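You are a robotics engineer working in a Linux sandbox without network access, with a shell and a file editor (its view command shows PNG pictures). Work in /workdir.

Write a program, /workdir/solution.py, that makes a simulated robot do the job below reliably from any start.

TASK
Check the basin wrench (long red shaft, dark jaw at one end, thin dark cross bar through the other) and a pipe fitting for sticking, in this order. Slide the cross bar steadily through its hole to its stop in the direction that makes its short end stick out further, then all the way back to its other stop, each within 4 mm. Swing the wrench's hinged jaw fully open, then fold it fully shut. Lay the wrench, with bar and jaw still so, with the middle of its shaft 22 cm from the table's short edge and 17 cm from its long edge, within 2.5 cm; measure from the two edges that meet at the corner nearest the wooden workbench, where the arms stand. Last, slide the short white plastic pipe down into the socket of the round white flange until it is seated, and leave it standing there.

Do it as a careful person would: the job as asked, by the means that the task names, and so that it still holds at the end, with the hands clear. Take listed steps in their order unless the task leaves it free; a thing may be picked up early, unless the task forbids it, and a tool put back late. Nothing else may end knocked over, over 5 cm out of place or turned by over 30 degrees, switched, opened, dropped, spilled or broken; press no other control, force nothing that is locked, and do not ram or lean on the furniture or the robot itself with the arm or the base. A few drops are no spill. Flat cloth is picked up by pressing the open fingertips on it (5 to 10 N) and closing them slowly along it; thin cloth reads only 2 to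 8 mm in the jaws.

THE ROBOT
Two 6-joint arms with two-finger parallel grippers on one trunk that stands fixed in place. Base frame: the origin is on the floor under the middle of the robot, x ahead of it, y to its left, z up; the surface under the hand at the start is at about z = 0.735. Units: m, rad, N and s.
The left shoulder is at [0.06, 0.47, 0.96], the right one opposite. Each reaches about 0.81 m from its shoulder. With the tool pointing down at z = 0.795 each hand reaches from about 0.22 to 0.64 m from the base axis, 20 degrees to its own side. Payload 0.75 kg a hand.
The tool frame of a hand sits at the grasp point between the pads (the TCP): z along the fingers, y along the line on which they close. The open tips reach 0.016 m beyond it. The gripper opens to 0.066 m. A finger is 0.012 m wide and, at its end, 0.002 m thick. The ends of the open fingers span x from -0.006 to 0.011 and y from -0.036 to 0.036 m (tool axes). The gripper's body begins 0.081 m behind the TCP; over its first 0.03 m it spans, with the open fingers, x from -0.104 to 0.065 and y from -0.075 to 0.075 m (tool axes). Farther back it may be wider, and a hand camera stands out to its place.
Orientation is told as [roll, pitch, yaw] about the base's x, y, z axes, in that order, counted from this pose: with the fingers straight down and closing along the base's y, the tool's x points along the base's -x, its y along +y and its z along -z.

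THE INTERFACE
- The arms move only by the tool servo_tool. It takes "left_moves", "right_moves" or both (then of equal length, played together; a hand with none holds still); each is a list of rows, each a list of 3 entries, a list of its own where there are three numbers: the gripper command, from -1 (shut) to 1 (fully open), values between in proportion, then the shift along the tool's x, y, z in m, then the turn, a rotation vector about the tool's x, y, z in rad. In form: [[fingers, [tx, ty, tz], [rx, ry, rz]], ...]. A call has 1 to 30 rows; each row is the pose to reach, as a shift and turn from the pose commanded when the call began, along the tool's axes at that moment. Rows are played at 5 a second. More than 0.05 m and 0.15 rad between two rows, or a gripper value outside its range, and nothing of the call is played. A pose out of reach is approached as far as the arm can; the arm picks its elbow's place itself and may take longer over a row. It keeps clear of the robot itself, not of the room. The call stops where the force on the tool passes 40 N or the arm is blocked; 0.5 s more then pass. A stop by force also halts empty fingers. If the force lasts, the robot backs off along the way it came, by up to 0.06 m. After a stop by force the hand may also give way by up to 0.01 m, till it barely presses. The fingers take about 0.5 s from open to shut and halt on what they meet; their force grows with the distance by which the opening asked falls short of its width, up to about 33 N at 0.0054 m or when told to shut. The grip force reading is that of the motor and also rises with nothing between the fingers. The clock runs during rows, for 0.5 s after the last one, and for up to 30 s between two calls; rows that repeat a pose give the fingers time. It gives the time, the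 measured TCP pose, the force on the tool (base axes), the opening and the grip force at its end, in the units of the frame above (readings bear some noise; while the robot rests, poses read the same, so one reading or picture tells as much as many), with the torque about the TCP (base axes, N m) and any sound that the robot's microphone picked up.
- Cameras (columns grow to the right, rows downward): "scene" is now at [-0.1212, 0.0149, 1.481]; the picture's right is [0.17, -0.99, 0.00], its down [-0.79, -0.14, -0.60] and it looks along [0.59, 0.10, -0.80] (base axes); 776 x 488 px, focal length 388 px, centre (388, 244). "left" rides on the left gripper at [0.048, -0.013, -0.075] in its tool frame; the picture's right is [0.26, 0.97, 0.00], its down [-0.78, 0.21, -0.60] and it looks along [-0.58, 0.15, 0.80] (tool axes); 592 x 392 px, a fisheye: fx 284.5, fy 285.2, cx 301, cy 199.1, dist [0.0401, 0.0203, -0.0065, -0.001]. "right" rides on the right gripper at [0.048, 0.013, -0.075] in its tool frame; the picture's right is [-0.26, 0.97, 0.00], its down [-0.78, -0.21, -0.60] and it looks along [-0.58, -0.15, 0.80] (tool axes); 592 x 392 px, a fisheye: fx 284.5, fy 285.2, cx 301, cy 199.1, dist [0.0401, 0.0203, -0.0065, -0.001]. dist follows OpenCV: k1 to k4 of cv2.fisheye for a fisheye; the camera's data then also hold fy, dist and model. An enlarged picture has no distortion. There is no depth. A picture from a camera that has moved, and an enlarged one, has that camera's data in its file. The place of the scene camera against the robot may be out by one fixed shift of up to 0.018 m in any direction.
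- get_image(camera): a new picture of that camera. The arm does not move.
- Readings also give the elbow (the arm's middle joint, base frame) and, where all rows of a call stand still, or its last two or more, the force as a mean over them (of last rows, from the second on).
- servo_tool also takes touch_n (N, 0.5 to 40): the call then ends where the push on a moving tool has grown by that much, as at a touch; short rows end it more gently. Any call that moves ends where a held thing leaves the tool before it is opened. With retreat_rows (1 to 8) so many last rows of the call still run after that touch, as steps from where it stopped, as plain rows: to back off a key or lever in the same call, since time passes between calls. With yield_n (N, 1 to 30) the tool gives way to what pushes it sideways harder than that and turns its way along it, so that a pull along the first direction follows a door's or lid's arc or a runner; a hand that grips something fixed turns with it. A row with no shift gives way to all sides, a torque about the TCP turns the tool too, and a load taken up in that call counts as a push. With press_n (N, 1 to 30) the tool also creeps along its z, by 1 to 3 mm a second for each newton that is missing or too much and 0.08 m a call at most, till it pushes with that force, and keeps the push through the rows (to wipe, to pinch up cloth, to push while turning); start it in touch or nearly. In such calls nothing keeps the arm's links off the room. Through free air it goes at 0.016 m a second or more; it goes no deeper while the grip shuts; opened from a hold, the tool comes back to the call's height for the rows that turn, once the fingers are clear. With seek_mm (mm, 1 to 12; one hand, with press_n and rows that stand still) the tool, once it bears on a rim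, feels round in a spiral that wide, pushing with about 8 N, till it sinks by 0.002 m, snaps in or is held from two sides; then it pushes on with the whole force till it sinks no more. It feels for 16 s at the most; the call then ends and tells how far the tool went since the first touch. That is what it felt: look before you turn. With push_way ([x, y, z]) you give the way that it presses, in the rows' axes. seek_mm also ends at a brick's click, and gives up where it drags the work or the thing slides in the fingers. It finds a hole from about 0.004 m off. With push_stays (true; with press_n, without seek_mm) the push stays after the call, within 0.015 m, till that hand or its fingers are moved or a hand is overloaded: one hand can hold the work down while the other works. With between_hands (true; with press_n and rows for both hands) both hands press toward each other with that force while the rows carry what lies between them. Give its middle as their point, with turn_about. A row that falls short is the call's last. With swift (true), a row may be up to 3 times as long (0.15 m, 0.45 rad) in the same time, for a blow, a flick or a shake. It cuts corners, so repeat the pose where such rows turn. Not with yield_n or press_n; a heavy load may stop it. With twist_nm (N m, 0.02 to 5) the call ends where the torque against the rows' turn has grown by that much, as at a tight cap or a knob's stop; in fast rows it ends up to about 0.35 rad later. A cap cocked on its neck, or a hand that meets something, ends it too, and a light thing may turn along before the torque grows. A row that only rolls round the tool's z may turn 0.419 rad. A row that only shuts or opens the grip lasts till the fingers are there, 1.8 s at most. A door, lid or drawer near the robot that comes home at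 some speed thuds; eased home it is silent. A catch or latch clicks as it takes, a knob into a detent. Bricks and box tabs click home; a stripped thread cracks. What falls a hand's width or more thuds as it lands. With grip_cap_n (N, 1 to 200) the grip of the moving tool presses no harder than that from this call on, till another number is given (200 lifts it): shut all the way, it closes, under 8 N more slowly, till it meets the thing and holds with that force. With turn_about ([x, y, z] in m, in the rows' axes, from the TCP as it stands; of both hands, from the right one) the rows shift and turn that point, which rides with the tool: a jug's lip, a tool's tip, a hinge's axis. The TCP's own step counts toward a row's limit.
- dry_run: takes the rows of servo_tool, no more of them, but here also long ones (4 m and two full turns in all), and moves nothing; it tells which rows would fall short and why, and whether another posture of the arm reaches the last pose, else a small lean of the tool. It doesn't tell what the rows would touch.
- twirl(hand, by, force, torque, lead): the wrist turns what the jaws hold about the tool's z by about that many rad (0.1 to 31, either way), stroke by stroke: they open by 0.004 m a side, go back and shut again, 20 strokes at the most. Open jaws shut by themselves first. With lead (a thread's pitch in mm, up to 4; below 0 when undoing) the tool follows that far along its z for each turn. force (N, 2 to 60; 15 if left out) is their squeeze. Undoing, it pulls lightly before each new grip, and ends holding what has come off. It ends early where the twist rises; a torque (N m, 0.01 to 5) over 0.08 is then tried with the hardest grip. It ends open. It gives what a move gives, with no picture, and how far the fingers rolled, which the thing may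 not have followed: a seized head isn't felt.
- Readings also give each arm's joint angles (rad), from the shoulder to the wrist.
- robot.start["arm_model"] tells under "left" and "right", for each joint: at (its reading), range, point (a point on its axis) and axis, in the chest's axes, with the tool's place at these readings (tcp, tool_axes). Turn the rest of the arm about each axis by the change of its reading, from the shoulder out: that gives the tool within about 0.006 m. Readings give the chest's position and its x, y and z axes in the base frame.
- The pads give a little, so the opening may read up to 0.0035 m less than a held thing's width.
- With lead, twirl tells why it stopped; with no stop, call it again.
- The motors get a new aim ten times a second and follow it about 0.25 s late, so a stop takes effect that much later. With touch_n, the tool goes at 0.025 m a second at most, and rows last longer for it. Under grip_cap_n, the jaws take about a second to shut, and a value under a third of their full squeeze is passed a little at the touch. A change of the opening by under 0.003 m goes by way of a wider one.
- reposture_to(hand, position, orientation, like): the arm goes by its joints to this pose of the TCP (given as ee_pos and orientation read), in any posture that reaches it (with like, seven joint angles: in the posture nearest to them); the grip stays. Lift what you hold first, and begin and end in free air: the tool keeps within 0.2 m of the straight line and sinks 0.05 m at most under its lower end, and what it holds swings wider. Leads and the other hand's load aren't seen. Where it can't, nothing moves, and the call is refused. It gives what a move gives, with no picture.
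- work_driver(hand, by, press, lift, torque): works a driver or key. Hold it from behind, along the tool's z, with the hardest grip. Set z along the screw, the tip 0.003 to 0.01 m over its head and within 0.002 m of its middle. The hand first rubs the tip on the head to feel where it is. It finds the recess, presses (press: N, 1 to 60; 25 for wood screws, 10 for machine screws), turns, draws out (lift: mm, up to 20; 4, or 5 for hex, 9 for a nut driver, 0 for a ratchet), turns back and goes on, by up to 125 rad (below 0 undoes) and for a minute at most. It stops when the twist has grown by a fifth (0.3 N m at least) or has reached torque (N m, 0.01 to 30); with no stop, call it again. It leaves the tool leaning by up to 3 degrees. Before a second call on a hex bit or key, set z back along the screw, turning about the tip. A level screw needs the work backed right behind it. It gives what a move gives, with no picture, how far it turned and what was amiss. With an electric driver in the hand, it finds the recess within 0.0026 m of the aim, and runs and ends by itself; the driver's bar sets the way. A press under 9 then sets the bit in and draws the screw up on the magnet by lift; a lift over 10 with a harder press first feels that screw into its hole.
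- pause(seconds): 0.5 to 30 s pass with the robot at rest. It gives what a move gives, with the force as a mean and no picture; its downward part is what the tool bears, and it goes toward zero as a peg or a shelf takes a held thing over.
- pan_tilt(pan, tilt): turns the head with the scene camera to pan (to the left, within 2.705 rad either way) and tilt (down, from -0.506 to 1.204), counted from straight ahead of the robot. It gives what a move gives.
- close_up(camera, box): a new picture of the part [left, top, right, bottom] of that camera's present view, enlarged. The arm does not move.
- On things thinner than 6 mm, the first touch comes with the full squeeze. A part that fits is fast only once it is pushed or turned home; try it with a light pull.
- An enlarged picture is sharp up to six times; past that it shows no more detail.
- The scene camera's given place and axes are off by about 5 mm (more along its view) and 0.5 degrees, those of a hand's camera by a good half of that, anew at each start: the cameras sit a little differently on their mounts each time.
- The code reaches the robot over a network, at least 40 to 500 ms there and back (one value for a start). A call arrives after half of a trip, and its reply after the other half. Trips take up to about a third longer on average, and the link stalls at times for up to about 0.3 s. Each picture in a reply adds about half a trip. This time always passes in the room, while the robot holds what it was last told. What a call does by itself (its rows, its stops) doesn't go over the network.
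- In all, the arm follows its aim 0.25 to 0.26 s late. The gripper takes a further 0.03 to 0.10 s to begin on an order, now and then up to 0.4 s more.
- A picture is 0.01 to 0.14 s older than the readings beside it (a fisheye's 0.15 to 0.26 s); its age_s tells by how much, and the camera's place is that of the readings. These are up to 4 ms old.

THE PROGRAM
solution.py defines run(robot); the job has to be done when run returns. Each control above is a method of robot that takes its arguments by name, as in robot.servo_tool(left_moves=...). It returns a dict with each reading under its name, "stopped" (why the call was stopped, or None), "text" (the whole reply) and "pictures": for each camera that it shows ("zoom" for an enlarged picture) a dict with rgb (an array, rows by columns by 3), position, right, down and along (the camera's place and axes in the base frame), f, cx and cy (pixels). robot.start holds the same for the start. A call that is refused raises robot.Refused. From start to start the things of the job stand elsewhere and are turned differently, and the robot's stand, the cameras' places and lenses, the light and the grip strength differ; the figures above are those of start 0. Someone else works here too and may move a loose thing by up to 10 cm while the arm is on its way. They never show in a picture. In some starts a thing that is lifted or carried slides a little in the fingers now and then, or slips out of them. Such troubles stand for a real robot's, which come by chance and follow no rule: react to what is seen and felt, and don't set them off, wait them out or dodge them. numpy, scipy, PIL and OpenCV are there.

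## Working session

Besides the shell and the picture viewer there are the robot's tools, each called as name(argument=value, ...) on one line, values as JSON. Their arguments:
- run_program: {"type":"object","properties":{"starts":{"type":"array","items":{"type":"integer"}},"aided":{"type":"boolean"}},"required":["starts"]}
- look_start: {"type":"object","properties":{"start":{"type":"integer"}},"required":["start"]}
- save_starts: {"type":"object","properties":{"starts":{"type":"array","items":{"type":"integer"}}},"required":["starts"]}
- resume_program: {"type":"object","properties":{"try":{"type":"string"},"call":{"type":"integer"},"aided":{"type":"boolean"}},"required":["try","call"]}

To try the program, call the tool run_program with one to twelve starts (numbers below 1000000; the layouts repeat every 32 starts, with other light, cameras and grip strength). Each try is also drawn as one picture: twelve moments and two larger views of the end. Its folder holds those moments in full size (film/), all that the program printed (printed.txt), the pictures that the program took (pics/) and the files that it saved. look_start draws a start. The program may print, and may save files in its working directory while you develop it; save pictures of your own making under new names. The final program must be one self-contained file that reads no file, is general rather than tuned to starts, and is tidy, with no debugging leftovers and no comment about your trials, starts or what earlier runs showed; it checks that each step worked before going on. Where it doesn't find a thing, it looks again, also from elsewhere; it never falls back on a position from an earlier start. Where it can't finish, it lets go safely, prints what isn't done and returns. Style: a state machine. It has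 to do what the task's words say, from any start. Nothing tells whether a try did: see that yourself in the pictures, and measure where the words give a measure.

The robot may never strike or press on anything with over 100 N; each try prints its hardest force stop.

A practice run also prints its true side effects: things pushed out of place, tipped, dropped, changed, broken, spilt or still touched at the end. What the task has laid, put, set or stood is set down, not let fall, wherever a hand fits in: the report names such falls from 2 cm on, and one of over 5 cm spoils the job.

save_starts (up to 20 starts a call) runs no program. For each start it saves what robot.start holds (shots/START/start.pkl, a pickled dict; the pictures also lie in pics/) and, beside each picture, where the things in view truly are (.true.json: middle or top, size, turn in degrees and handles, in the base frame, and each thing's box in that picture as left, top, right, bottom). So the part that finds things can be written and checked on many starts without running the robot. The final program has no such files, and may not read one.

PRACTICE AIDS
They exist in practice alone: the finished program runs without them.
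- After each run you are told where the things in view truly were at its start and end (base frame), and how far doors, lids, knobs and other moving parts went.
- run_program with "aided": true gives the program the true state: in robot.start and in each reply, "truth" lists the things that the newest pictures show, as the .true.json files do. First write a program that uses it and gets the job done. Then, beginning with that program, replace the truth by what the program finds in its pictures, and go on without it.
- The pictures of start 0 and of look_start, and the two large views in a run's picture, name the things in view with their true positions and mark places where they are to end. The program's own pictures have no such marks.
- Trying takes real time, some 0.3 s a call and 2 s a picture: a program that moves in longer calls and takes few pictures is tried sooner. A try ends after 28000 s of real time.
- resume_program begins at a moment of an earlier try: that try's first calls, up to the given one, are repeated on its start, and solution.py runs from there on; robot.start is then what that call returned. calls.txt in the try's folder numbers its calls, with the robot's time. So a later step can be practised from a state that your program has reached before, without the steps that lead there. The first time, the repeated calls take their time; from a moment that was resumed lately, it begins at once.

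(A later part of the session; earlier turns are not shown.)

run_program(starts=[601,602,603,604,605,606,607,608,609,610,611,612])

```text
start 601: the program ran to its end; ended at 458 s after 249 calls; force stops 0; side effects: none; picture: runs/104_start601/film.png
truly, at the start (base frame, m): wrench cross bar middle [0.267, 0.055, 0.744], slid to 0.008 (shut 0.0, open 0.03); wrench jaw middle [0.486, 0.222, 0.746], turned to 0.2 degrees (shut 0.0, open 60.0); basin wrench middle [0.377, 0.127, 0.745], turned 46.0 degrees; white pipe stub middle [0.403, -0.055, 0.746], turned 77.0 degrees; socket flange middle [0.511, 0.026, 0.751], turned -45.0 degrees; bagged supply tube middle [0.379, 0.251, 0.745], turned 43.0 degrees; rubber eraser block middle [0.552, -0.177, 0.747], turned 35.0 degrees; square key middle [0.58, -0.175, 0.742], turned -56.0 degrees; brad box middle [0.604, 0.317, 0.746], turned 108.0 degrees; large roller wheel middle [0.537, 0.104, 0.747], turned to 0.7 degrees (shut 0.0, open 360.0); rubber stopper middle [0.574, -0.202, 0.746], turned 45.0 degrees; carpenter pencil middle [0.604, -0.139, 0.741], turned 27.0 degrees; brass slug middle [0.6, -0.157, 0.741], turned 45.0 degrees; steel coupler middle [0.604, -0.177, 0.744], turned 45.0 degrees; rubber washer middle [0.623, -0.156, 0.74], turned 45.0 degrees; large socket middle [0.636, -0.143, 0.748], turned 45.0 degrees
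truly, at the end (base frame, m): wrench cross bar middle [0.311, -0.046, 0.744], slid to 0.0002 (shut 0.0, open 0.03); wrench jaw middle [0.504, 0.152, 0.746], turned to -0.0 degrees (shut 0.0, open 60.0); basin wrench middle [0.414, 0.039, 0.745], turned 56.0 degrees; white pipe stub middle [0.513, 0.028, 0.796], turned -10.0 degrees; socket flange middle [0.513, 0.028, 0.751], turned -45.0 degrees; bagged supply tube middle [0.379, 0.251, 0.745], turned 43.0 degrees
truly, parts that move: wrench cross bar slides from 0 (shut) to 30 (open) mm: 8 at the start, -0 to 30 on the way, 0.2 at the end; wrench jaw turns from 0 (shut) to 60 (open) degrees: 0.2 at the start, 0 to 60 on the way, -0 at the end; large roller wheel turns from 0 (shut) to 360 (open) degrees: 0.7 at the start, 0.7 to 0.7 on the way, 0.7 at the end; small roller wheel turns from 0 (shut) to 360 (open) degrees: 0.4 at the start, 0.4 to 0.4 on the way, 0.4 at the end; left tool box latch turns from 0 (shut) to 100 (open) degrees: 84 at the start, 84 to 84 on the way, 84 at the end
Trouble: something near the basin wrench has been moved
Trouble: the fingers missed the basin wrench
The job is done.

start 602: the program ran to its end; ended at 433 s after 227 calls; force stops 0; side effects: none; picture: runs/104_start602/film.png
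truly, at the start (base frame, m): wrench cross bar middle [0.27, -0.003, 0.744], slid to 0.008 (shut 0.0, open 0.03); wrench jaw middle [0.489, 0.164, 0.746], turned to 0.2 degrees (shut 0.0, open 60.0); basin wrench middle [0.381, 0.068, 0.745], turned 46.0 degrees; white pipe stub middle [0.4, -0.071, 0.746], turned -3.0 degrees; socket flange middle [0.481, 0.016, 0.751], turned 45.0 degrees; bagged supply tube middle [0.379, 0.251, 0.745], turned 43.0 degrees; brad box middle [0.604, 0.317, 0.746], turned 108.0 degrees; large roller wheel middle [0.537, 0.104, 0.747], turned to 0.7 degrees (shut 0.0, open 360.0); solder spool middle [0.681, 0.29, 0.756], turned 5.0 degrees; spline roller middle [0.625, 0.099, 0.747], turned -3.0 degrees; torpedo level middle [0.683, 0.198, 0.747], turned 136.0 degrees; rubber eraser block middle [0.552, -0.177, 0.747], turned 35.0 degrees; large screwdriver middle [0.639, 0.158, 0.748], turned 153.0 degrees; square key middle [0.58, -0.175, 0.742], turned -56.0 degrees; rubber stopper middle [0.574, -0.202, 0.746], turned 45.0 degrees
truly, at the end (base frame, m): wrench cross bar middle [0.317, -0.051, 0.744], slid to 0.0001 (shut 0.0, open 0.03); wrench jaw middle [0.504, 0.153, 0.746], turned to 0.0 degrees (shut 0.0, open 60.0); basin wrench middle [0.417, 0.037, 0.745], turned 58.0 degrees; folding table top [0.778, -0.141, 0.735], turned -45.0 degrees; white pipe stub middle [0.48, 0.015, 0.796], turned -68.0 degrees; socket flange middle [0.48, 0.015, 0.751], turned 44.0 degrees; bagged supply tube middle [0.379, 0.251, 0.745], turned 43.0 degrees
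truly, parts that move: wrench cross bar slides from 0 (shut) to 30 (open) mm: 8 at the start, -0 to 30 on the way, 0.1 at the end; wrench jaw turns from 0 (shut) to 60 (open) degrees: 0.2 at the start, -0 to 60 on the way, 0 at the end; large roller wheel turns from 0 (shut) to 360 (open) degrees: 0.7 at the start, 0.7 to 0.7 on the way, 0.7 at the end; small roller wheel turns from 0 (shut) to 360 (open) degrees: 0.4 at the start, 0.4 to 0.4 on the way, 0.4 at the end; left tool box latch turns from 0 (shut) to 100 (open) degrees: 84 at the start, 84 to 84 on the way, 84 at the end
The job is done.

start 603: the program ran to its end; ended at 424 s after 202 calls; force stops 0; side effects: none; picture: runs/104_start603/film.png
truly, at the start (base frame, m): wrench cross bar middle [0.305, 0.022, 0.744], slid to 0.008 (shut 0.0, open 0.03); wrench jaw middle [0.524, 0.189, 0.746], turned to 0.2 degrees (shut 0.0, open 60.0); basin wrench middle [0.416, 0.094, 0.745], turned 46.0 degrees; white pipe stub middle [0.422, -0.142, 0.746], turned 41.0 degrees; socket flange middle [0.489, -0.041, 0.751], turned 138.0 degrees; bagged supply tube middle [0.379, 0.251, 0.745], turned 43.0 degrees; large roller wheel middle [0.537, 0.104, 0.747], turned to 0.7 degrees (shut 0.0, open 360.0); brad box middle [0.604, 0.318, 0.746], turned 108.0 degrees; spline roller middle [0.625, 0.1, 0.747], turned -3.0 degrees; solder spool middle [0.681, 0.29, 0.756], turned 5.0 degrees; torpedo level middle [0.683, 0.199, 0.747], turned 136.0 degrees; large screwdriver middle [0.639, 0.158, 0.748], turned 153.0 degrees; midget wrench pouch middle [0.622, 0.021, 0.738], turned 44.0 degrees; rubber eraser block middle [0.552, -0.177, 0.747], turned 35.0 degrees; square key middle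 [0.58, -0.175, 0.742], turned -56.0 degrees; small roller wheel middle [0.713, 0.095, 0.747], turned to 0.4 degrees (shut 0.0, open 360.0)
truly, at the end (base frame, m): wrench cross bar middle [0.326, -0.059, 0.744], slid to 0.0003 (shut 0.0, open 0.03); wrench jaw middle [0.492, 0.162, 0.746], turned to -0.0 degrees (shut 0.0, open 60.0); basin wrench middle [0.417, 0.039, 0.745], turned 64.0 degrees; folding table top [0.778, -0.141, 0.735], turned -45.0 degrees; white pipe stub middle [0.49, -0.038, 0.796], turned -76.0 degrees; socket flange middle [0.49, -0.037, 0.751], turned 138.0 degrees; bagged supply tube middle [0.379, 0.251, 0.745], turned 43.0 degrees
truly, parts that move: wrench cross bar slides from 0 (shut) to 30 (open) mm: 8 at the start, -0 to 30 on the way, 0.3 at the end; wrench jaw turns from 0 (shut) to 60 (open) degrees: 0.2 at the start, -0 to 60 on the way, -0 at the end; large roller wheel turns from 0 (shut) to 360 (open) degrees: 0.7 at the start, 0.7 to 0.7 on the way, 0.7 at the end; small roller wheel turns from 0 (shut) to 360 (open) degrees: 0.4 at the start, 0.4 to 0.4 on the way, 0.4 at the end; left tool box latch turns from 0 (shut) to 100 (open) degrees: 84 at the start, 84 to 84 on the way, 84 at the end
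The job is done.

start 604: the program ran to its end; ended at 336 s after 196 calls; force stops 0; side effects: none; picture: runs/104_start604/film.png
truly, at the start (base frame, m): wrench cross bar middle [0.298, 0.47, 0.744], slid to 0.008 (shut 0.0, open 0.03); wrench jaw middle [0.571, 0.433, 0.746], turned to 0.2 degrees (shut 0.0, open 60.0); basin wrench middle [0.427, 0.442, 0.745], turned 1.0 degrees; folding table top [0.55, -0.05, 0.735], turned -90.0 degrees; white pipe stub middle [0.297, 0.299, 0.746], turned -49.0 degrees; socket flange middle [0.461, 0.283, 0.751], turned -166.0 degrees; rubber stopper middle [0.363, 0.051, 0.746], turned 0.0 degrees; rubber eraser block middle [0.365, 0.084, 0.747], turned -10.0 degrees; green cap middle [0.374, -0.069, 0.744], turned 0.0 degrees; wooden dowel middle [0.392, -0.041, 0.741], turned -2.0 degrees; steel coupler middle [0.402, 0.048, 0.744], turned 0.0 degrees; square key middle [0.386, 0.066, 0.742], turned -101.0 degrees; dark nut middle [0.398, 0.067, 0.741], turned 0.0 degrees; pocket screwdriver middle [0.433, -0.057, 0.744], turned -4.0 degrees; brass slug middle [0.414, 0.065, 0.741], turned 0.0 degrees; rubber washer middle [0.43, 0.05, 0.74], turned 0.0 degrees
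truly, at the end (base frame, m): wrench cross bar middle [0.3, 0.382, 0.744], slid to 0.0 (shut 0.0, open 0.03); wrench jaw middle [0.573, 0.34, 0.746], turned to -0.0 degrees (shut 0.0, open 60.0); basin wrench middle [0.429, 0.348, 0.745], turned 2.0 degrees; folding table top [0.55, -0.05, 0.735], turned -90.0 degrees; white pipe stub middle [0.466, 0.278, 0.796], turned 80.0 degrees; socket flange middle [0.466, 0.278, 0.751], turned -167.0 degrees; right tool box latch middle [0.307, -0.531, 0.924], turned to 84.0 degrees (shut 0.0, open 100.0); braided connector middle [0.427, -0.444, 0.816], turned -90.0 degrees; copper pipe middle [0.449, -0.469, 0.803], turned 4.0 degrees; oil tin cap middle [0.441, -0.59, 0.787], turned 100.0 degrees; aerator pack middle [0.436, -0.42, 0.801], turned -105.0 degrees; hand cleaner jar middle [0.485, -0.522, 0.791], turned 119.0 degrees; tool box middle [0.477, -0.383, 0.834], turned -90.0 degrees; cutting oil tin middle [0.477, -0.584, 0.787], turned 100.0 degrees; ferrule pack middle [0.467, -0.424, 0.801], turned -102.0 degrees; primer can cap middle [0.556, -0.495, 0.856], turned 0.0 degrees
truly, parts that move: wrench cross bar slides from 0 (shut) to 30 (open) mm: 8 at the start, -0 to 30 on the way, 0 at the end; wrench jaw turns from 0 (shut) to 60 (open) degrees: 0.2 at the start, -0 to 60 on the way, -0 at the end; left tool box latch turns from 0 (shut) to 100 (open) degrees: 84 at the start, 84 to 84 on the way, 84 at the end; right tool box latch turns from 0 (shut) to 100 (open) degrees: 84 at the start, 84 to 84 on the way, 84 at the end; large roller wheel turns from 0 (shut) to 360 (open) degrees: 0.7 at the start, 0.7 to 0.7 on the way, 0.7 at the end; small roller wheel turns from 0 (shut) to 360 (open) degrees: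 0.4 at the start, 0.4 to 0.4 on the way, 0.4 at the end
Trouble: the basin wrench is not where it was
The job is done.

start 605: the program ran to its end; ended at 429 s after 217 calls; force stops 0; side effects: none; picture: runs/104_start605/film.png
truly, at the start (base frame, m): wrench cross bar middle [0.251, 0.032, 0.744], slid to 0.008 (shut 0.0, open 0.03); wrench jaw middle [0.47, 0.198, 0.746], turned to 0.2 degrees (shut 0.0, open 60.0); basin wrench middle [0.362, 0.103, 0.745], turned 46.0 degrees; white pipe stub middle [0.355, -0.075, 0.746], turned 178.0 degrees; socket flange middle [0.462, 0.016, 0.751], turned 108.0 degrees; bagged supply tube middle [0.379, 0.251, 0.745], turned 43.0 degrees; brad box middle [0.604, 0.318, 0.746], turned 108.0 degrees; solder spool middle [0.681, 0.29, 0.756], turned 5.0 degrees; large roller wheel middle [0.537, 0.104, 0.747], turned to 0.7 degrees (shut 0.0, open 360.0); torpedo level middle [0.683, 0.199, 0.747], turned 136.0 degrees; rubber eraser block middle [0.552, -0.177, 0.747], turned 35.0 degrees; spline roller middle [0.625, 0.1, 0.747], turned -3.0 degrees; square key middle [0.58, -0.175, 0.742], turned -56.0 degrees; rubber stopper middle [0.574, -0.202, 0.746], turned 45.0 degrees; carpenter pencil middle [0.604, -0.139, 0.741], turned 27.0 degrees; brass slug middle [0.6, -0.156, 0.741], turned 45.0 degrees
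truly, at the end (base frame, m): wrench cross bar middle [0.3, -0.014, 0.744], slid to 0.0 (shut 0.0, open 0.03); wrench jaw middle [0.525, 0.147, 0.746], turned to 0.1 degrees (shut 0.0, open 60.0); basin wrench middle [0.416, 0.052, 0.745], turned 46.0 degrees; folding table top [0.778, -0.141, 0.735], turned -45.0 degrees; white pipe stub middle [0.467, 0.013, 0.796], turned 104.0 degrees; socket flange middle [0.467, 0.014, 0.751], turned 108.0 degrees; bagged supply tube middle [0.379, 0.251, 0.745], turned 43.0 degrees
truly, parts that move: wrench cross bar slides from 0 (shut) to 30 (open) mm: 8 at the start, -0 to 30 on the way, 0 at the end; wrench jaw turns from 0 (shut) to 60 (open) degrees: 0.2 at the start, -0 to 60 on the way, 0.1 at the end; large roller wheel turns from 0 (shut) to 360 (open) degrees: 0.7 at the start, 0.7 to 0.7 on the way, 0.7 at the end; small roller wheel turns from 0 (shut) to 360 (open) degrees: 0.4 at the start, 0.4 to 0.4 on the way, 0.4 at the end; left tool box latch turns from 0 (shut) to 100 (open) degrees: 84 at the start, 84 to 84 on the way, 84 at the end
Trouble: the basin wrench is not where it was
The job is done.

start 606: the program ran to its end; ended at 344 s after 187 calls; force stops 0; side effects: none; picture: runs/104_start606/film.png
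truly, at the start (base frame, m): wrench cross bar middle [0.245, 0.032, 0.744], slid to 0.008 (shut 0.0, open 0.03); wrench jaw middle [0.464, 0.199, 0.746], turned to 0.2 degrees (shut 0.0, open 60.0); basin wrench middle [0.355, 0.104, 0.745], turned 46.0 degrees; white pipe stub middle [0.382, -0.068, 0.746], turned 14.0 degrees; socket flange middle [0.476, 0.062, 0.751], turned -45.0 degrees; rubber eraser block middle [0.517, -0.142, 0.747], turned 35.0 degrees; bagged supply tube middle [0.344, 0.286, 0.745], turned 43.0 degrees; rubber stopper middle [0.539, -0.167, 0.746], turned 45.0 degrees; carpenter pencil middle [0.569, -0.103, 0.741], turned 27.0 degrees; steel coupler middle [0.569, -0.141, 0.744], turned 45.0 degrees; large roller wheel middle [0.501, 0.14, 0.747], turned to 0.7 degrees (shut 0.0, open 360.0); rubber washer middle [0.587, -0.12, 0.74], turned 45.0 degrees; large socket middle [0.601, -0.107, 0.748], turned 45.0 degrees; midget wrench pouch middle [0.587, 0.057, 0.738], turned 44.0 degrees; brad box middle [0.569, 0.353, 0.746], turned 108.0 degrees; spline roller middle [0.59, 0.135, 0.747], turned -3.0 degrees
truly, at the end (base frame, m): wrench cross bar middle [0.27, 0.0, 0.744], slid to 0.0005 (shut 0.0, open 0.03); wrench jaw middle [0.477, 0.183, 0.746], turned to -0.0 degrees (shut 0.0, open 60.0); basin wrench middle [0.379, 0.077, 0.745], turned 52.0 degrees; folding table top [0.743, -0.106, 0.735], turned -45.0 degrees; white pipe stub middle [0.482, 0.069, 0.796], turned -55.0 degrees; socket flange middle [0.482, 0.068, 0.751], turned -48.0 degrees; bagged supply tube middle [0.344, 0.286, 0.745], turned 43.0 degrees; left tool box latch middle [0.701, -0.408, 0.924], turned to 84.0 degrees (shut 0.0, open 100.0)
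truly, parts that move: wrench cross bar slides from 0 (shut) to 30 (open) mm: 8 at the start, -0 to 30 on the way, 0.5 at the end; wrench jaw turns from 0 (shut) to 60 (open) degrees: 0.2 at the start, -0 to 60 on the way, -0 at the end; large roller wheel turns from 0 (shut) to 360 (open) degrees: 0.7 at the start, 0.7 to 0.7 on the way, 0.7 at the end; left tool box latch turns from 0 (shut) to 100 (open) degrees: 84 at the start, 84 to 84 on the way, 84 at the end; small roller wheel turns from 0 (shut) to 360 (open) degrees: 0.4 at the start, 0.4 to 0.4 on the way, 0.4 at the end
The job is done.

start 607: the program ran to its end; ended at 375 s after 183 calls; force stops 0; side effects: none; picture: runs/104_start607/film.png
truly, at the start (base frame, m): wrench cross bar middle [0.284, 0.058, 0.744], slid to 0.008 (shut 0.0, open 0.03); wrench jaw middle [0.503, 0.224, 0.746], turned to 0.2 degrees (shut 0.0, open 60.0); basin wrench middle [0.395, 0.129, 0.745], turned 46.0 degrees; white pipe stub middle [0.494, -0.069, 0.746], turned -35.0 degrees; socket flange middle [0.511, 0.026, 0.751], turned -45.0 degrees; bagged supply tube middle [0.379, 0.251, 0.745], turned 43.0 degrees; rubber eraser block middle [0.552, -0.177, 0.747], turned 35.0 degrees; brad box middle [0.604, 0.317, 0.746], turned 108.0 degrees; large roller wheel middle [0.537, 0.104, 0.747], turned to 0.7 degrees (shut 0.0, open 360.0); square key middle [0.58, -0.175, 0.742], turned -56.0 degrees; rubber stopper middle [0.574, -0.202, 0.746], turned 45.0 degrees; dark nut middle [0.588, -0.166, 0.741], turned 45.0 degrees; carpenter pencil middle [0.604, -0.139, 0.741], turned 27.0 degrees; brass slug middle [0.6, -0.157, 0.741], turned 45.0 degrees; steel coupler middle [0.604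, -0.177, 0.744], turned 45.0 degrees; rubber washer middle [0.623, -0.156, 0.74], turned 45.0 degrees
truly, at the end (base frame, m): wrench cross bar middle [0.309, -0.045, 0.744], slid to 0.0002 (shut 0.0, open 0.03); wrench jaw middle [0.505, 0.151, 0.746], turned to -0.0 degrees (shut 0.0, open 60.0); basin wrench middle [0.413, 0.04, 0.745], turned 56.0 degrees; white pipe stub middle [0.512, 0.026, 0.796], turned -151.0 degrees; socket flange middle [0.512, 0.026, 0.751], turned -45.0 degrees; bagged supply tube middle [0.379, 0.251, 0.745], turned 43.0 degrees
truly, parts that move: wrench cross bar slides from 0 (shut) to 30 (open) mm: 8 at the start, -0 to 30 on the way, 0.2 at the end; wrench jaw turns from 0 (shut) to 60 (open) degrees: 0.2 at the start, 0 to 60 on the way, -0 at the end; large roller wheel turns from 0 (shut) to 360 (open) degrees: 0.7 at the start, 0.7 to 0.7 on the way, 0.7 at the end; small roller wheel turns from 0 (shut) to 360 (open) degrees: 0.4 at the start, 0.4 to 0.4 on the way, 0.4 at the end
The job is done.

start 608: the program ran to its end; ended at 450 s after 229 calls; force stops 0; side effects: none; picture: runs/104_start608/film.png
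truly, at the start (base frame, m): wrench cross bar middle [0.262, -0.024, 0.744], slid to 0.008 (shut 0.0, open 0.03); wrench jaw middle [0.481, 0.143, 0.746], turned to 0.2 degrees (shut 0.0, open 60.0); basin wrench middle [0.373, 0.048, 0.745], turned 46.0 degrees; white pipe stub middle [0.425, -0.033, 0.746], turned -32.0 degrees; socket flange middle [0.511, 0.026, 0.751], turned -45.0 degrees; brad box middle [0.604, 0.317, 0.746], turned 108.0 degrees; bagged supply tube middle [0.379, 0.251, 0.745], turned 43.0 degrees; solder spool middle [0.681, 0.29, 0.756], turned 5.0 degrees; large roller wheel middle [0.537, 0.104, 0.747], turned to 0.7 degrees (shut 0.0, open 360.0); torpedo level middle [0.683, 0.198, 0.747], turned 136.0 degrees; spline roller middle [0.625, 0.099, 0.747], turned -3.0 degrees; large screwdriver middle [0.639, 0.158, 0.748], turned 153.0 degrees; bagged drain plug middle [0.765, 0.209, 0.775], turned -45.0 degrees; midget wrench pouch middle [0.622, 0.021, 0.738], turned 44.0 degrees; rubber eraser block middle [0.552, -0.177, 0.747], turned 35.0 degrees; rubber stopper middle [0.574, -0.202, 0.746], turned 45.0 degrees
truly, at the end (base frame, m): wrench cross bar middle [0.436, -0.093, 0.744], slid to 0.0005 (shut 0.0, open 0.03); wrench jaw middle [0.368, 0.175, 0.746], turned to 0.4 degrees (shut 0.0, open 60.0); basin wrench middle [0.417, 0.039, 0.745], turned 115.0 degrees; folding table top [0.778, -0.141, 0.735], turned -45.0 degrees; white pipe stub middle [0.514, 0.026, 0.796], turned -105.0 degrees; socket flange middle [0.514, 0.025, 0.751], turned -45.0 degrees; bagged supply tube middle [0.379, 0.251, 0.745], turned 43.0 degrees
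truly, parts that move: wrench cross bar slides from 0 (shut) to 30 (open) mm: 8 at the start, -0 to 30 on the way, 0.5 at the end; wrench jaw turns from 0 (shut) to 60 (open) degrees: 0.2 at the start, -0 to 60 on the way, 0.4 at the end; large roller wheel turns from 0 (shut) to 360 (open) degrees: 0.7 at the start, 0.7 to 0.7 on the way, 0.7 at the end; small roller wheel turns from 0 (shut) to 360 (open) degrees: 0.4 at the start, 0.4 to 0.4 on the way, 0.4 at the end
The job is done.

start 609: the program ran to its end; ended at 449 s after 239 calls; force stops 0; side effects: none; picture: runs/104_start609/film.png
truly, at the start (base frame, m): wrench cross bar middle [0.243, 0.091, 0.744], slid to 0.008 (shut 0.0, open 0.03); wrench jaw middle [0.462, 0.258, 0.746], turned to 0.2 degrees (shut 0.0, open 60.0); basin wrench middle [0.353, 0.162, 0.745], turned 46.0 degrees; white pipe stub middle [0.358, -0.076, 0.746], turned 89.0 degrees; socket flange middle [0.419, 0.059, 0.751], turned 163.0 degrees; bagged supply tube middle [0.344, 0.286, 0.745], turned 43.0 degrees; large roller wheel middle [0.501, 0.14, 0.747], turned to 0.7 degrees (shut 0.0, open 360.0); rubber eraser block middle [0.517, -0.142, 0.747], turned 35.0 degrees; square key middle [0.544, -0.14, 0.742], turned -56.0 degrees; rubber stopper middle [0.539, -0.167, 0.746], turned 45.0 degrees; midget wrench pouch middle [0.587, 0.056, 0.738], turned 44.0 degrees; brad box middle [0.569, 0.353, 0.746], turned 108.0 degrees; steel coupler middle [0.569, -0.141, 0.744], turned 45.0 degrees; spline roller middle [0.59, 0.135, 0.747], turned -3.0 degrees; rubber washer middle [0.587, -0.12, 0.74], turned 45.0 degrees; large socket middle [0.601, -0.108, 0.748], turned 45.0 degrees
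truly, at the end (base frame, m): wrench cross bar middle [0.268, -0.003, 0.744], slid to 0.0003 (shut 0.0, open 0.03); wrench jaw middle [0.465, 0.191, 0.746], turned to 0.1 degrees (shut 0.0, open 60.0); basin wrench middle [0.373, 0.08, 0.745], turned 55.0 degrees; white pipe stub middle [0.433, 0.053, 0.796], turned 7.0 degrees; socket flange middle [0.433, 0.053, 0.751], turned 164.0 degrees; bagged supply tube middle [0.344, 0.286, 0.745], turned 43.0 degrees; left tool box latch middle [0.701, -0.408, 0.924], turned to 84.0 degrees (shut 0.0, open 100.0)
truly, parts that move: wrench cross bar slides from 0 (shut) to 30 (open) mm: 8 at the start, -0 to 30 on the way, 0.3 at the end; wrench jaw turns from 0 (shut) to 60 (open) degrees: 0.2 at the start, -0 to 60 on the way, 0.1 at the end; large roller wheel turns from 0 (shut) to 360 (open) degrees: 0.7 at the start, 0.7 to 0.7 on the way, 0.7 at the end; left tool box latch turns from 0 (shut) to 100 (open) degrees: 84 at the start, 84 to 84 on the way, 84 at the end; small roller wheel turns from 0 (shut) to 360 (open) degrees: 0.4 at the start, 0.4 to 0.4 on the way, 0.4 at the end
The job is done.

start 610: the program ran to its end; ended at 531 s after 255 calls; force stops 0; side effects: none; picture: runs/104_start610/film.png
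truly, at the start (base frame, m): wrench cross bar middle [0.25, 0.102, 0.744], slid to 0.008 (shut 0.0, open 0.03); wrench jaw middle [0.469, 0.269, 0.746], turned to 0.2 degrees (shut 0.0, open 60.0); basin wrench middle [0.36, 0.174, 0.745], turned 46.0 degrees; white pipe stub middle [0.423, -0.058, 0.746], turned -161.0 degrees; socket flange middle [0.419, 0.078, 0.751], turned -48.0 degrees; brad box middle [0.569, 0.353, 0.746], turned 108.0 degrees; rubber eraser block middle [0.517, -0.142, 0.747], turned 35.0 degrees; large roller wheel middle [0.501, 0.14, 0.747], turned to 0.7 degrees (shut 0.0, open 360.0); bagged supply tube middle [0.344, 0.286, 0.745], turned 43.0 degrees; square key middle [0.544, -0.14, 0.742], turned -56.0 degrees; rubber stopper middle [0.539, -0.167, 0.746], turned 45.0 degrees; solder spool middle [0.645, 0.325, 0.756], turned 5.0 degrees; steel coupler middle [0.569, -0.141, 0.744], turned 45.0 degrees; midget wrench pouch middle [0.587, 0.057, 0.738], turned 44.0 degrees; rubber washer middle [0.587, -0.12, 0.74], turned 45.0 degrees; large socket middle [0.601, -0.107, 0.748], turned 45.0 degrees
truly, at the end (base frame, m): wrench cross bar middle [0.288, -0.02, 0.744], slid to 0.0 (shut 0.0, open 0.03); wrench jaw middle [0.449, 0.205, 0.746], turned to 0.1 degrees (shut 0.0, open 60.0); basin wrench middle [0.377, 0.08, 0.745], turned 65.0 degrees; white pipe stub middle [0.447, 0.074, 0.796], turned 160.0 degrees; socket flange middle [0.447, 0.074, 0.751], turned -49.0 degrees; bagged supply tube middle [0.344, 0.286, 0.745], turned 43.0 degrees; left tool box latch middle [0.701, -0.408, 0.924], turned to 84.0 degrees (shut 0.0, open 100.0); brad box middle [0.569, 0.353, 0.746], turned 108.0 degrees
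truly, parts that move: wrench cross bar slides from 0 (shut) to 30 (open) mm: 8 at the start, -0 to 30 on the way, 0 at the end; wrench jaw turns from 0 (shut) to 60 (open) degrees: 0.2 at the start, 0 to 60 on the way, 0.1 at the end; large roller wheel turns from 0 (shut) to 360 (open) degrees: 0.7 at the start, 0.7 to 0.7 on the way, 0.7 at the end; left tool box latch turns from 0 (shut) to 100 (open) degrees: 84 at the start, 84 to 84 on the way, 84 at the end; small roller wheel turns from 0 (shut) to 360 (open) degrees: 0.4 at the start, 0.4 to 0.4 on the way, 0.4 at the end
Trouble: the left arm was stopped: stopped in row 1 (left hand): the held thing left the tool; the commanded pose is now the measured one
The job is done.

start 611: the program ran to its end; ended at 450 s after 245 calls; force stops 0; side effects: none; picture: runs/104_start611/film.png
truly, at the start (base frame, m): wrench cross bar middle [0.299, 0.085, 0.745], slid to 0.008 (shut 0.0, open 0.03); wrench jaw middle [0.518, 0.252, 0.746], turned to 0.2 degrees (shut 0.0, open 60.0); basin wrench middle [0.41, 0.156, 0.745], turned 46.0 degrees; white pipe stub middle [0.429, -0.156, 0.746], turned 11.0 degrees; socket flange middle [0.436, 0.045, 0.751], turned 44.0 degrees; large roller wheel middle [0.536, 0.103, 0.747], turned to 0.8 degrees (shut 0.0, open 360.0); bagged supply tube middle [0.379, 0.251, 0.745], turned 43.0 degrees; rubber eraser block middle [0.552, -0.177, 0.747], turned 35.0 degrees; midget wrench pouch middle [0.622, 0.021, 0.738], turned 44.0 degrees; square key middle [0.58, -0.175, 0.742], turned -56.0 degrees; carpenter pencil middle [0.604, -0.139, 0.741], turned 27.0 degrees; spline roller middle [0.625, 0.099, 0.747], turned -3.0 degrees; rubber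 stopper middle [0.574, -0.202, 0.746], turned 45.0 degrees; steel coupler middle [0.604, -0.177, 0.744], turned 45.0 degrees; rubber washer middle [0.623, -0.156, 0.74], turned 45.0 degrees; large socket middle [0.636, -0.143, 0.748], turned 45.0 degrees
truly, at the end (base frame, m): wrench cross bar middle [0.407, -0.101, 0.744], slid to 0.0001 (shut 0.0, open 0.03); wrench jaw middle [0.383, 0.175, 0.746], turned to 0.1 degrees (shut 0.0, open 60.0); basin wrench middle [0.41, 0.033, 0.745], turned 106.0 degrees; folding table top [0.778, -0.141, 0.735], turned -45.0 degrees; white pipe stub middle [0.47, 0.063, 0.796], turned -57.0 degrees; socket flange middle [0.47, 0.063, 0.751], turned 43.0 degrees; bagged supply tube middle [0.379, 0.251, 0.745], turned 43.0 degrees
truly, parts that move: wrench cross bar slides from 0 (shut) to 30 (open) mm: 8 at the start, -0 to 30 on the way, 0.1 at the end; wrench jaw turns from 0 (shut) to 60 (open) degrees: 0.2 at the start, -0 to 60 on the way, 0.1 at the end; large roller wheel turns from 0 (shut) to 360 (open) degrees: 0.8 at the start, 0.8 to 0.8 on the way, 0.8 at the end; small roller wheel turns from 0 (shut) to 360 (open) degrees: 0.1 at the start, 0.1 to 0.1 on the way, 0.1 at the end; left tool box latch turns from 0 (shut) to 100 (open) degrees: 84 at the start, 84 to 84 on the way, 84 at the end
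Trouble: the basin wrench is not where it was
The job is done.

start 612: the program ran to its end; ended at 366 s after 209 calls; force stops 0; side effects: none; picture: runs/104_start612/film.png
truly, at the start (base frame, m): wrench cross bar middle [0.232, 0.001, 0.744], slid to 0.008 (shut 0.0, open 0.03); wrench jaw middle [0.451, 0.168, 0.746], turned to 0.2 degrees (shut 0.0, open 60.0); basin wrench middle [0.342, 0.073, 0.745], turned 46.0 degrees; white pipe stub middle [0.368, -0.037, 0.746], turned 60.0 degrees; socket flange middle [0.447, 0.071, 0.751], turned 38.0 degrees; bagged supply tube middle [0.344, 0.286, 0.745], turned 43.0 degrees; rubber eraser block middle [0.517, -0.142, 0.747], turned 35.0 degrees; square key middle [0.544, -0.14, 0.742], turned -56.0 degrees; rubber stopper middle [0.539, -0.167, 0.746], turned 45.0 degrees; dark nut middle [0.552, -0.13, 0.741], turned 45.0 degrees; carpenter pencil middle [0.569, -0.103, 0.741], turned 27.0 degrees; brass slug middle [0.565, -0.121, 0.741], turned 45.0 degrees; large roller wheel middle [0.501, 0.14, 0.747], turned to 0.7 degrees (shut 0.0, open 360.0); steel coupler middle [0.569, -0.141, 0.744], turned 45.0 degrees; brad box middle [0.569, 0.353, 0.746], turned 108.0 degrees; rubber washer middle [0.587, -0.12, 0.74], turned 45.0 degrees
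truly, at the end (base frame, m): wrench cross bar middle [0.275, -0.017, 0.744], slid to 0.0 (shut 0.0, open 0.03); wrench jaw middle [0.465, 0.184, 0.746], turned to 0.1 degrees (shut 0.0, open 60.0); basin wrench middle [0.377, 0.069, 0.745], turned 57.0 degrees; folding table top [0.743, -0.106, 0.735], turned -45.0 degrees; white pipe stub middle [0.449, 0.067, 0.796], turned 68.0 degrees; socket flange middle [0.449, 0.067, 0.751], turned 39.0 degrees; bagged supply tube middle [0.344, 0.286, 0.745], turned 43.0 degrees
truly, parts that move: wrench cross bar slides from 0 (shut) to 30 (open) mm: 8 at the start, -0 to 30 on the way, 0 at the end; wrench jaw turns from 0 (shut) to 60 (open) degrees: 0.2 at the start, -0 to 60 on the way, 0.1 at the end; large roller wheel turns from 0 (shut) to 360 (open) degrees: 0.7 at the start, 0.7 to 0.7 on the way, 0.7 at the end; left tool box latch turns from 0 (shut) to 100 (open) degrees: 84 at the start, 84 to 84 on the way, 84 at the end; small roller wheel turns from 0 (shut) to 360 (open) degrees: 0.4 at the start, 0.4 to 0.4 on the way, 0.4 at the end
The job is done.
```

```bash
cd /workdir; cmp solution.py scratch/final_v18.py && echo "solution.py == final_v18"; ls runs | tail -3; grep -n "# dev\|open(\|pickle\|truth\|imwrite\|imread" solution.py; wc -l solution.py
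```

```text
solution.py == final_v18
104_start610
104_start611
104_start612
2097 solution.py
```

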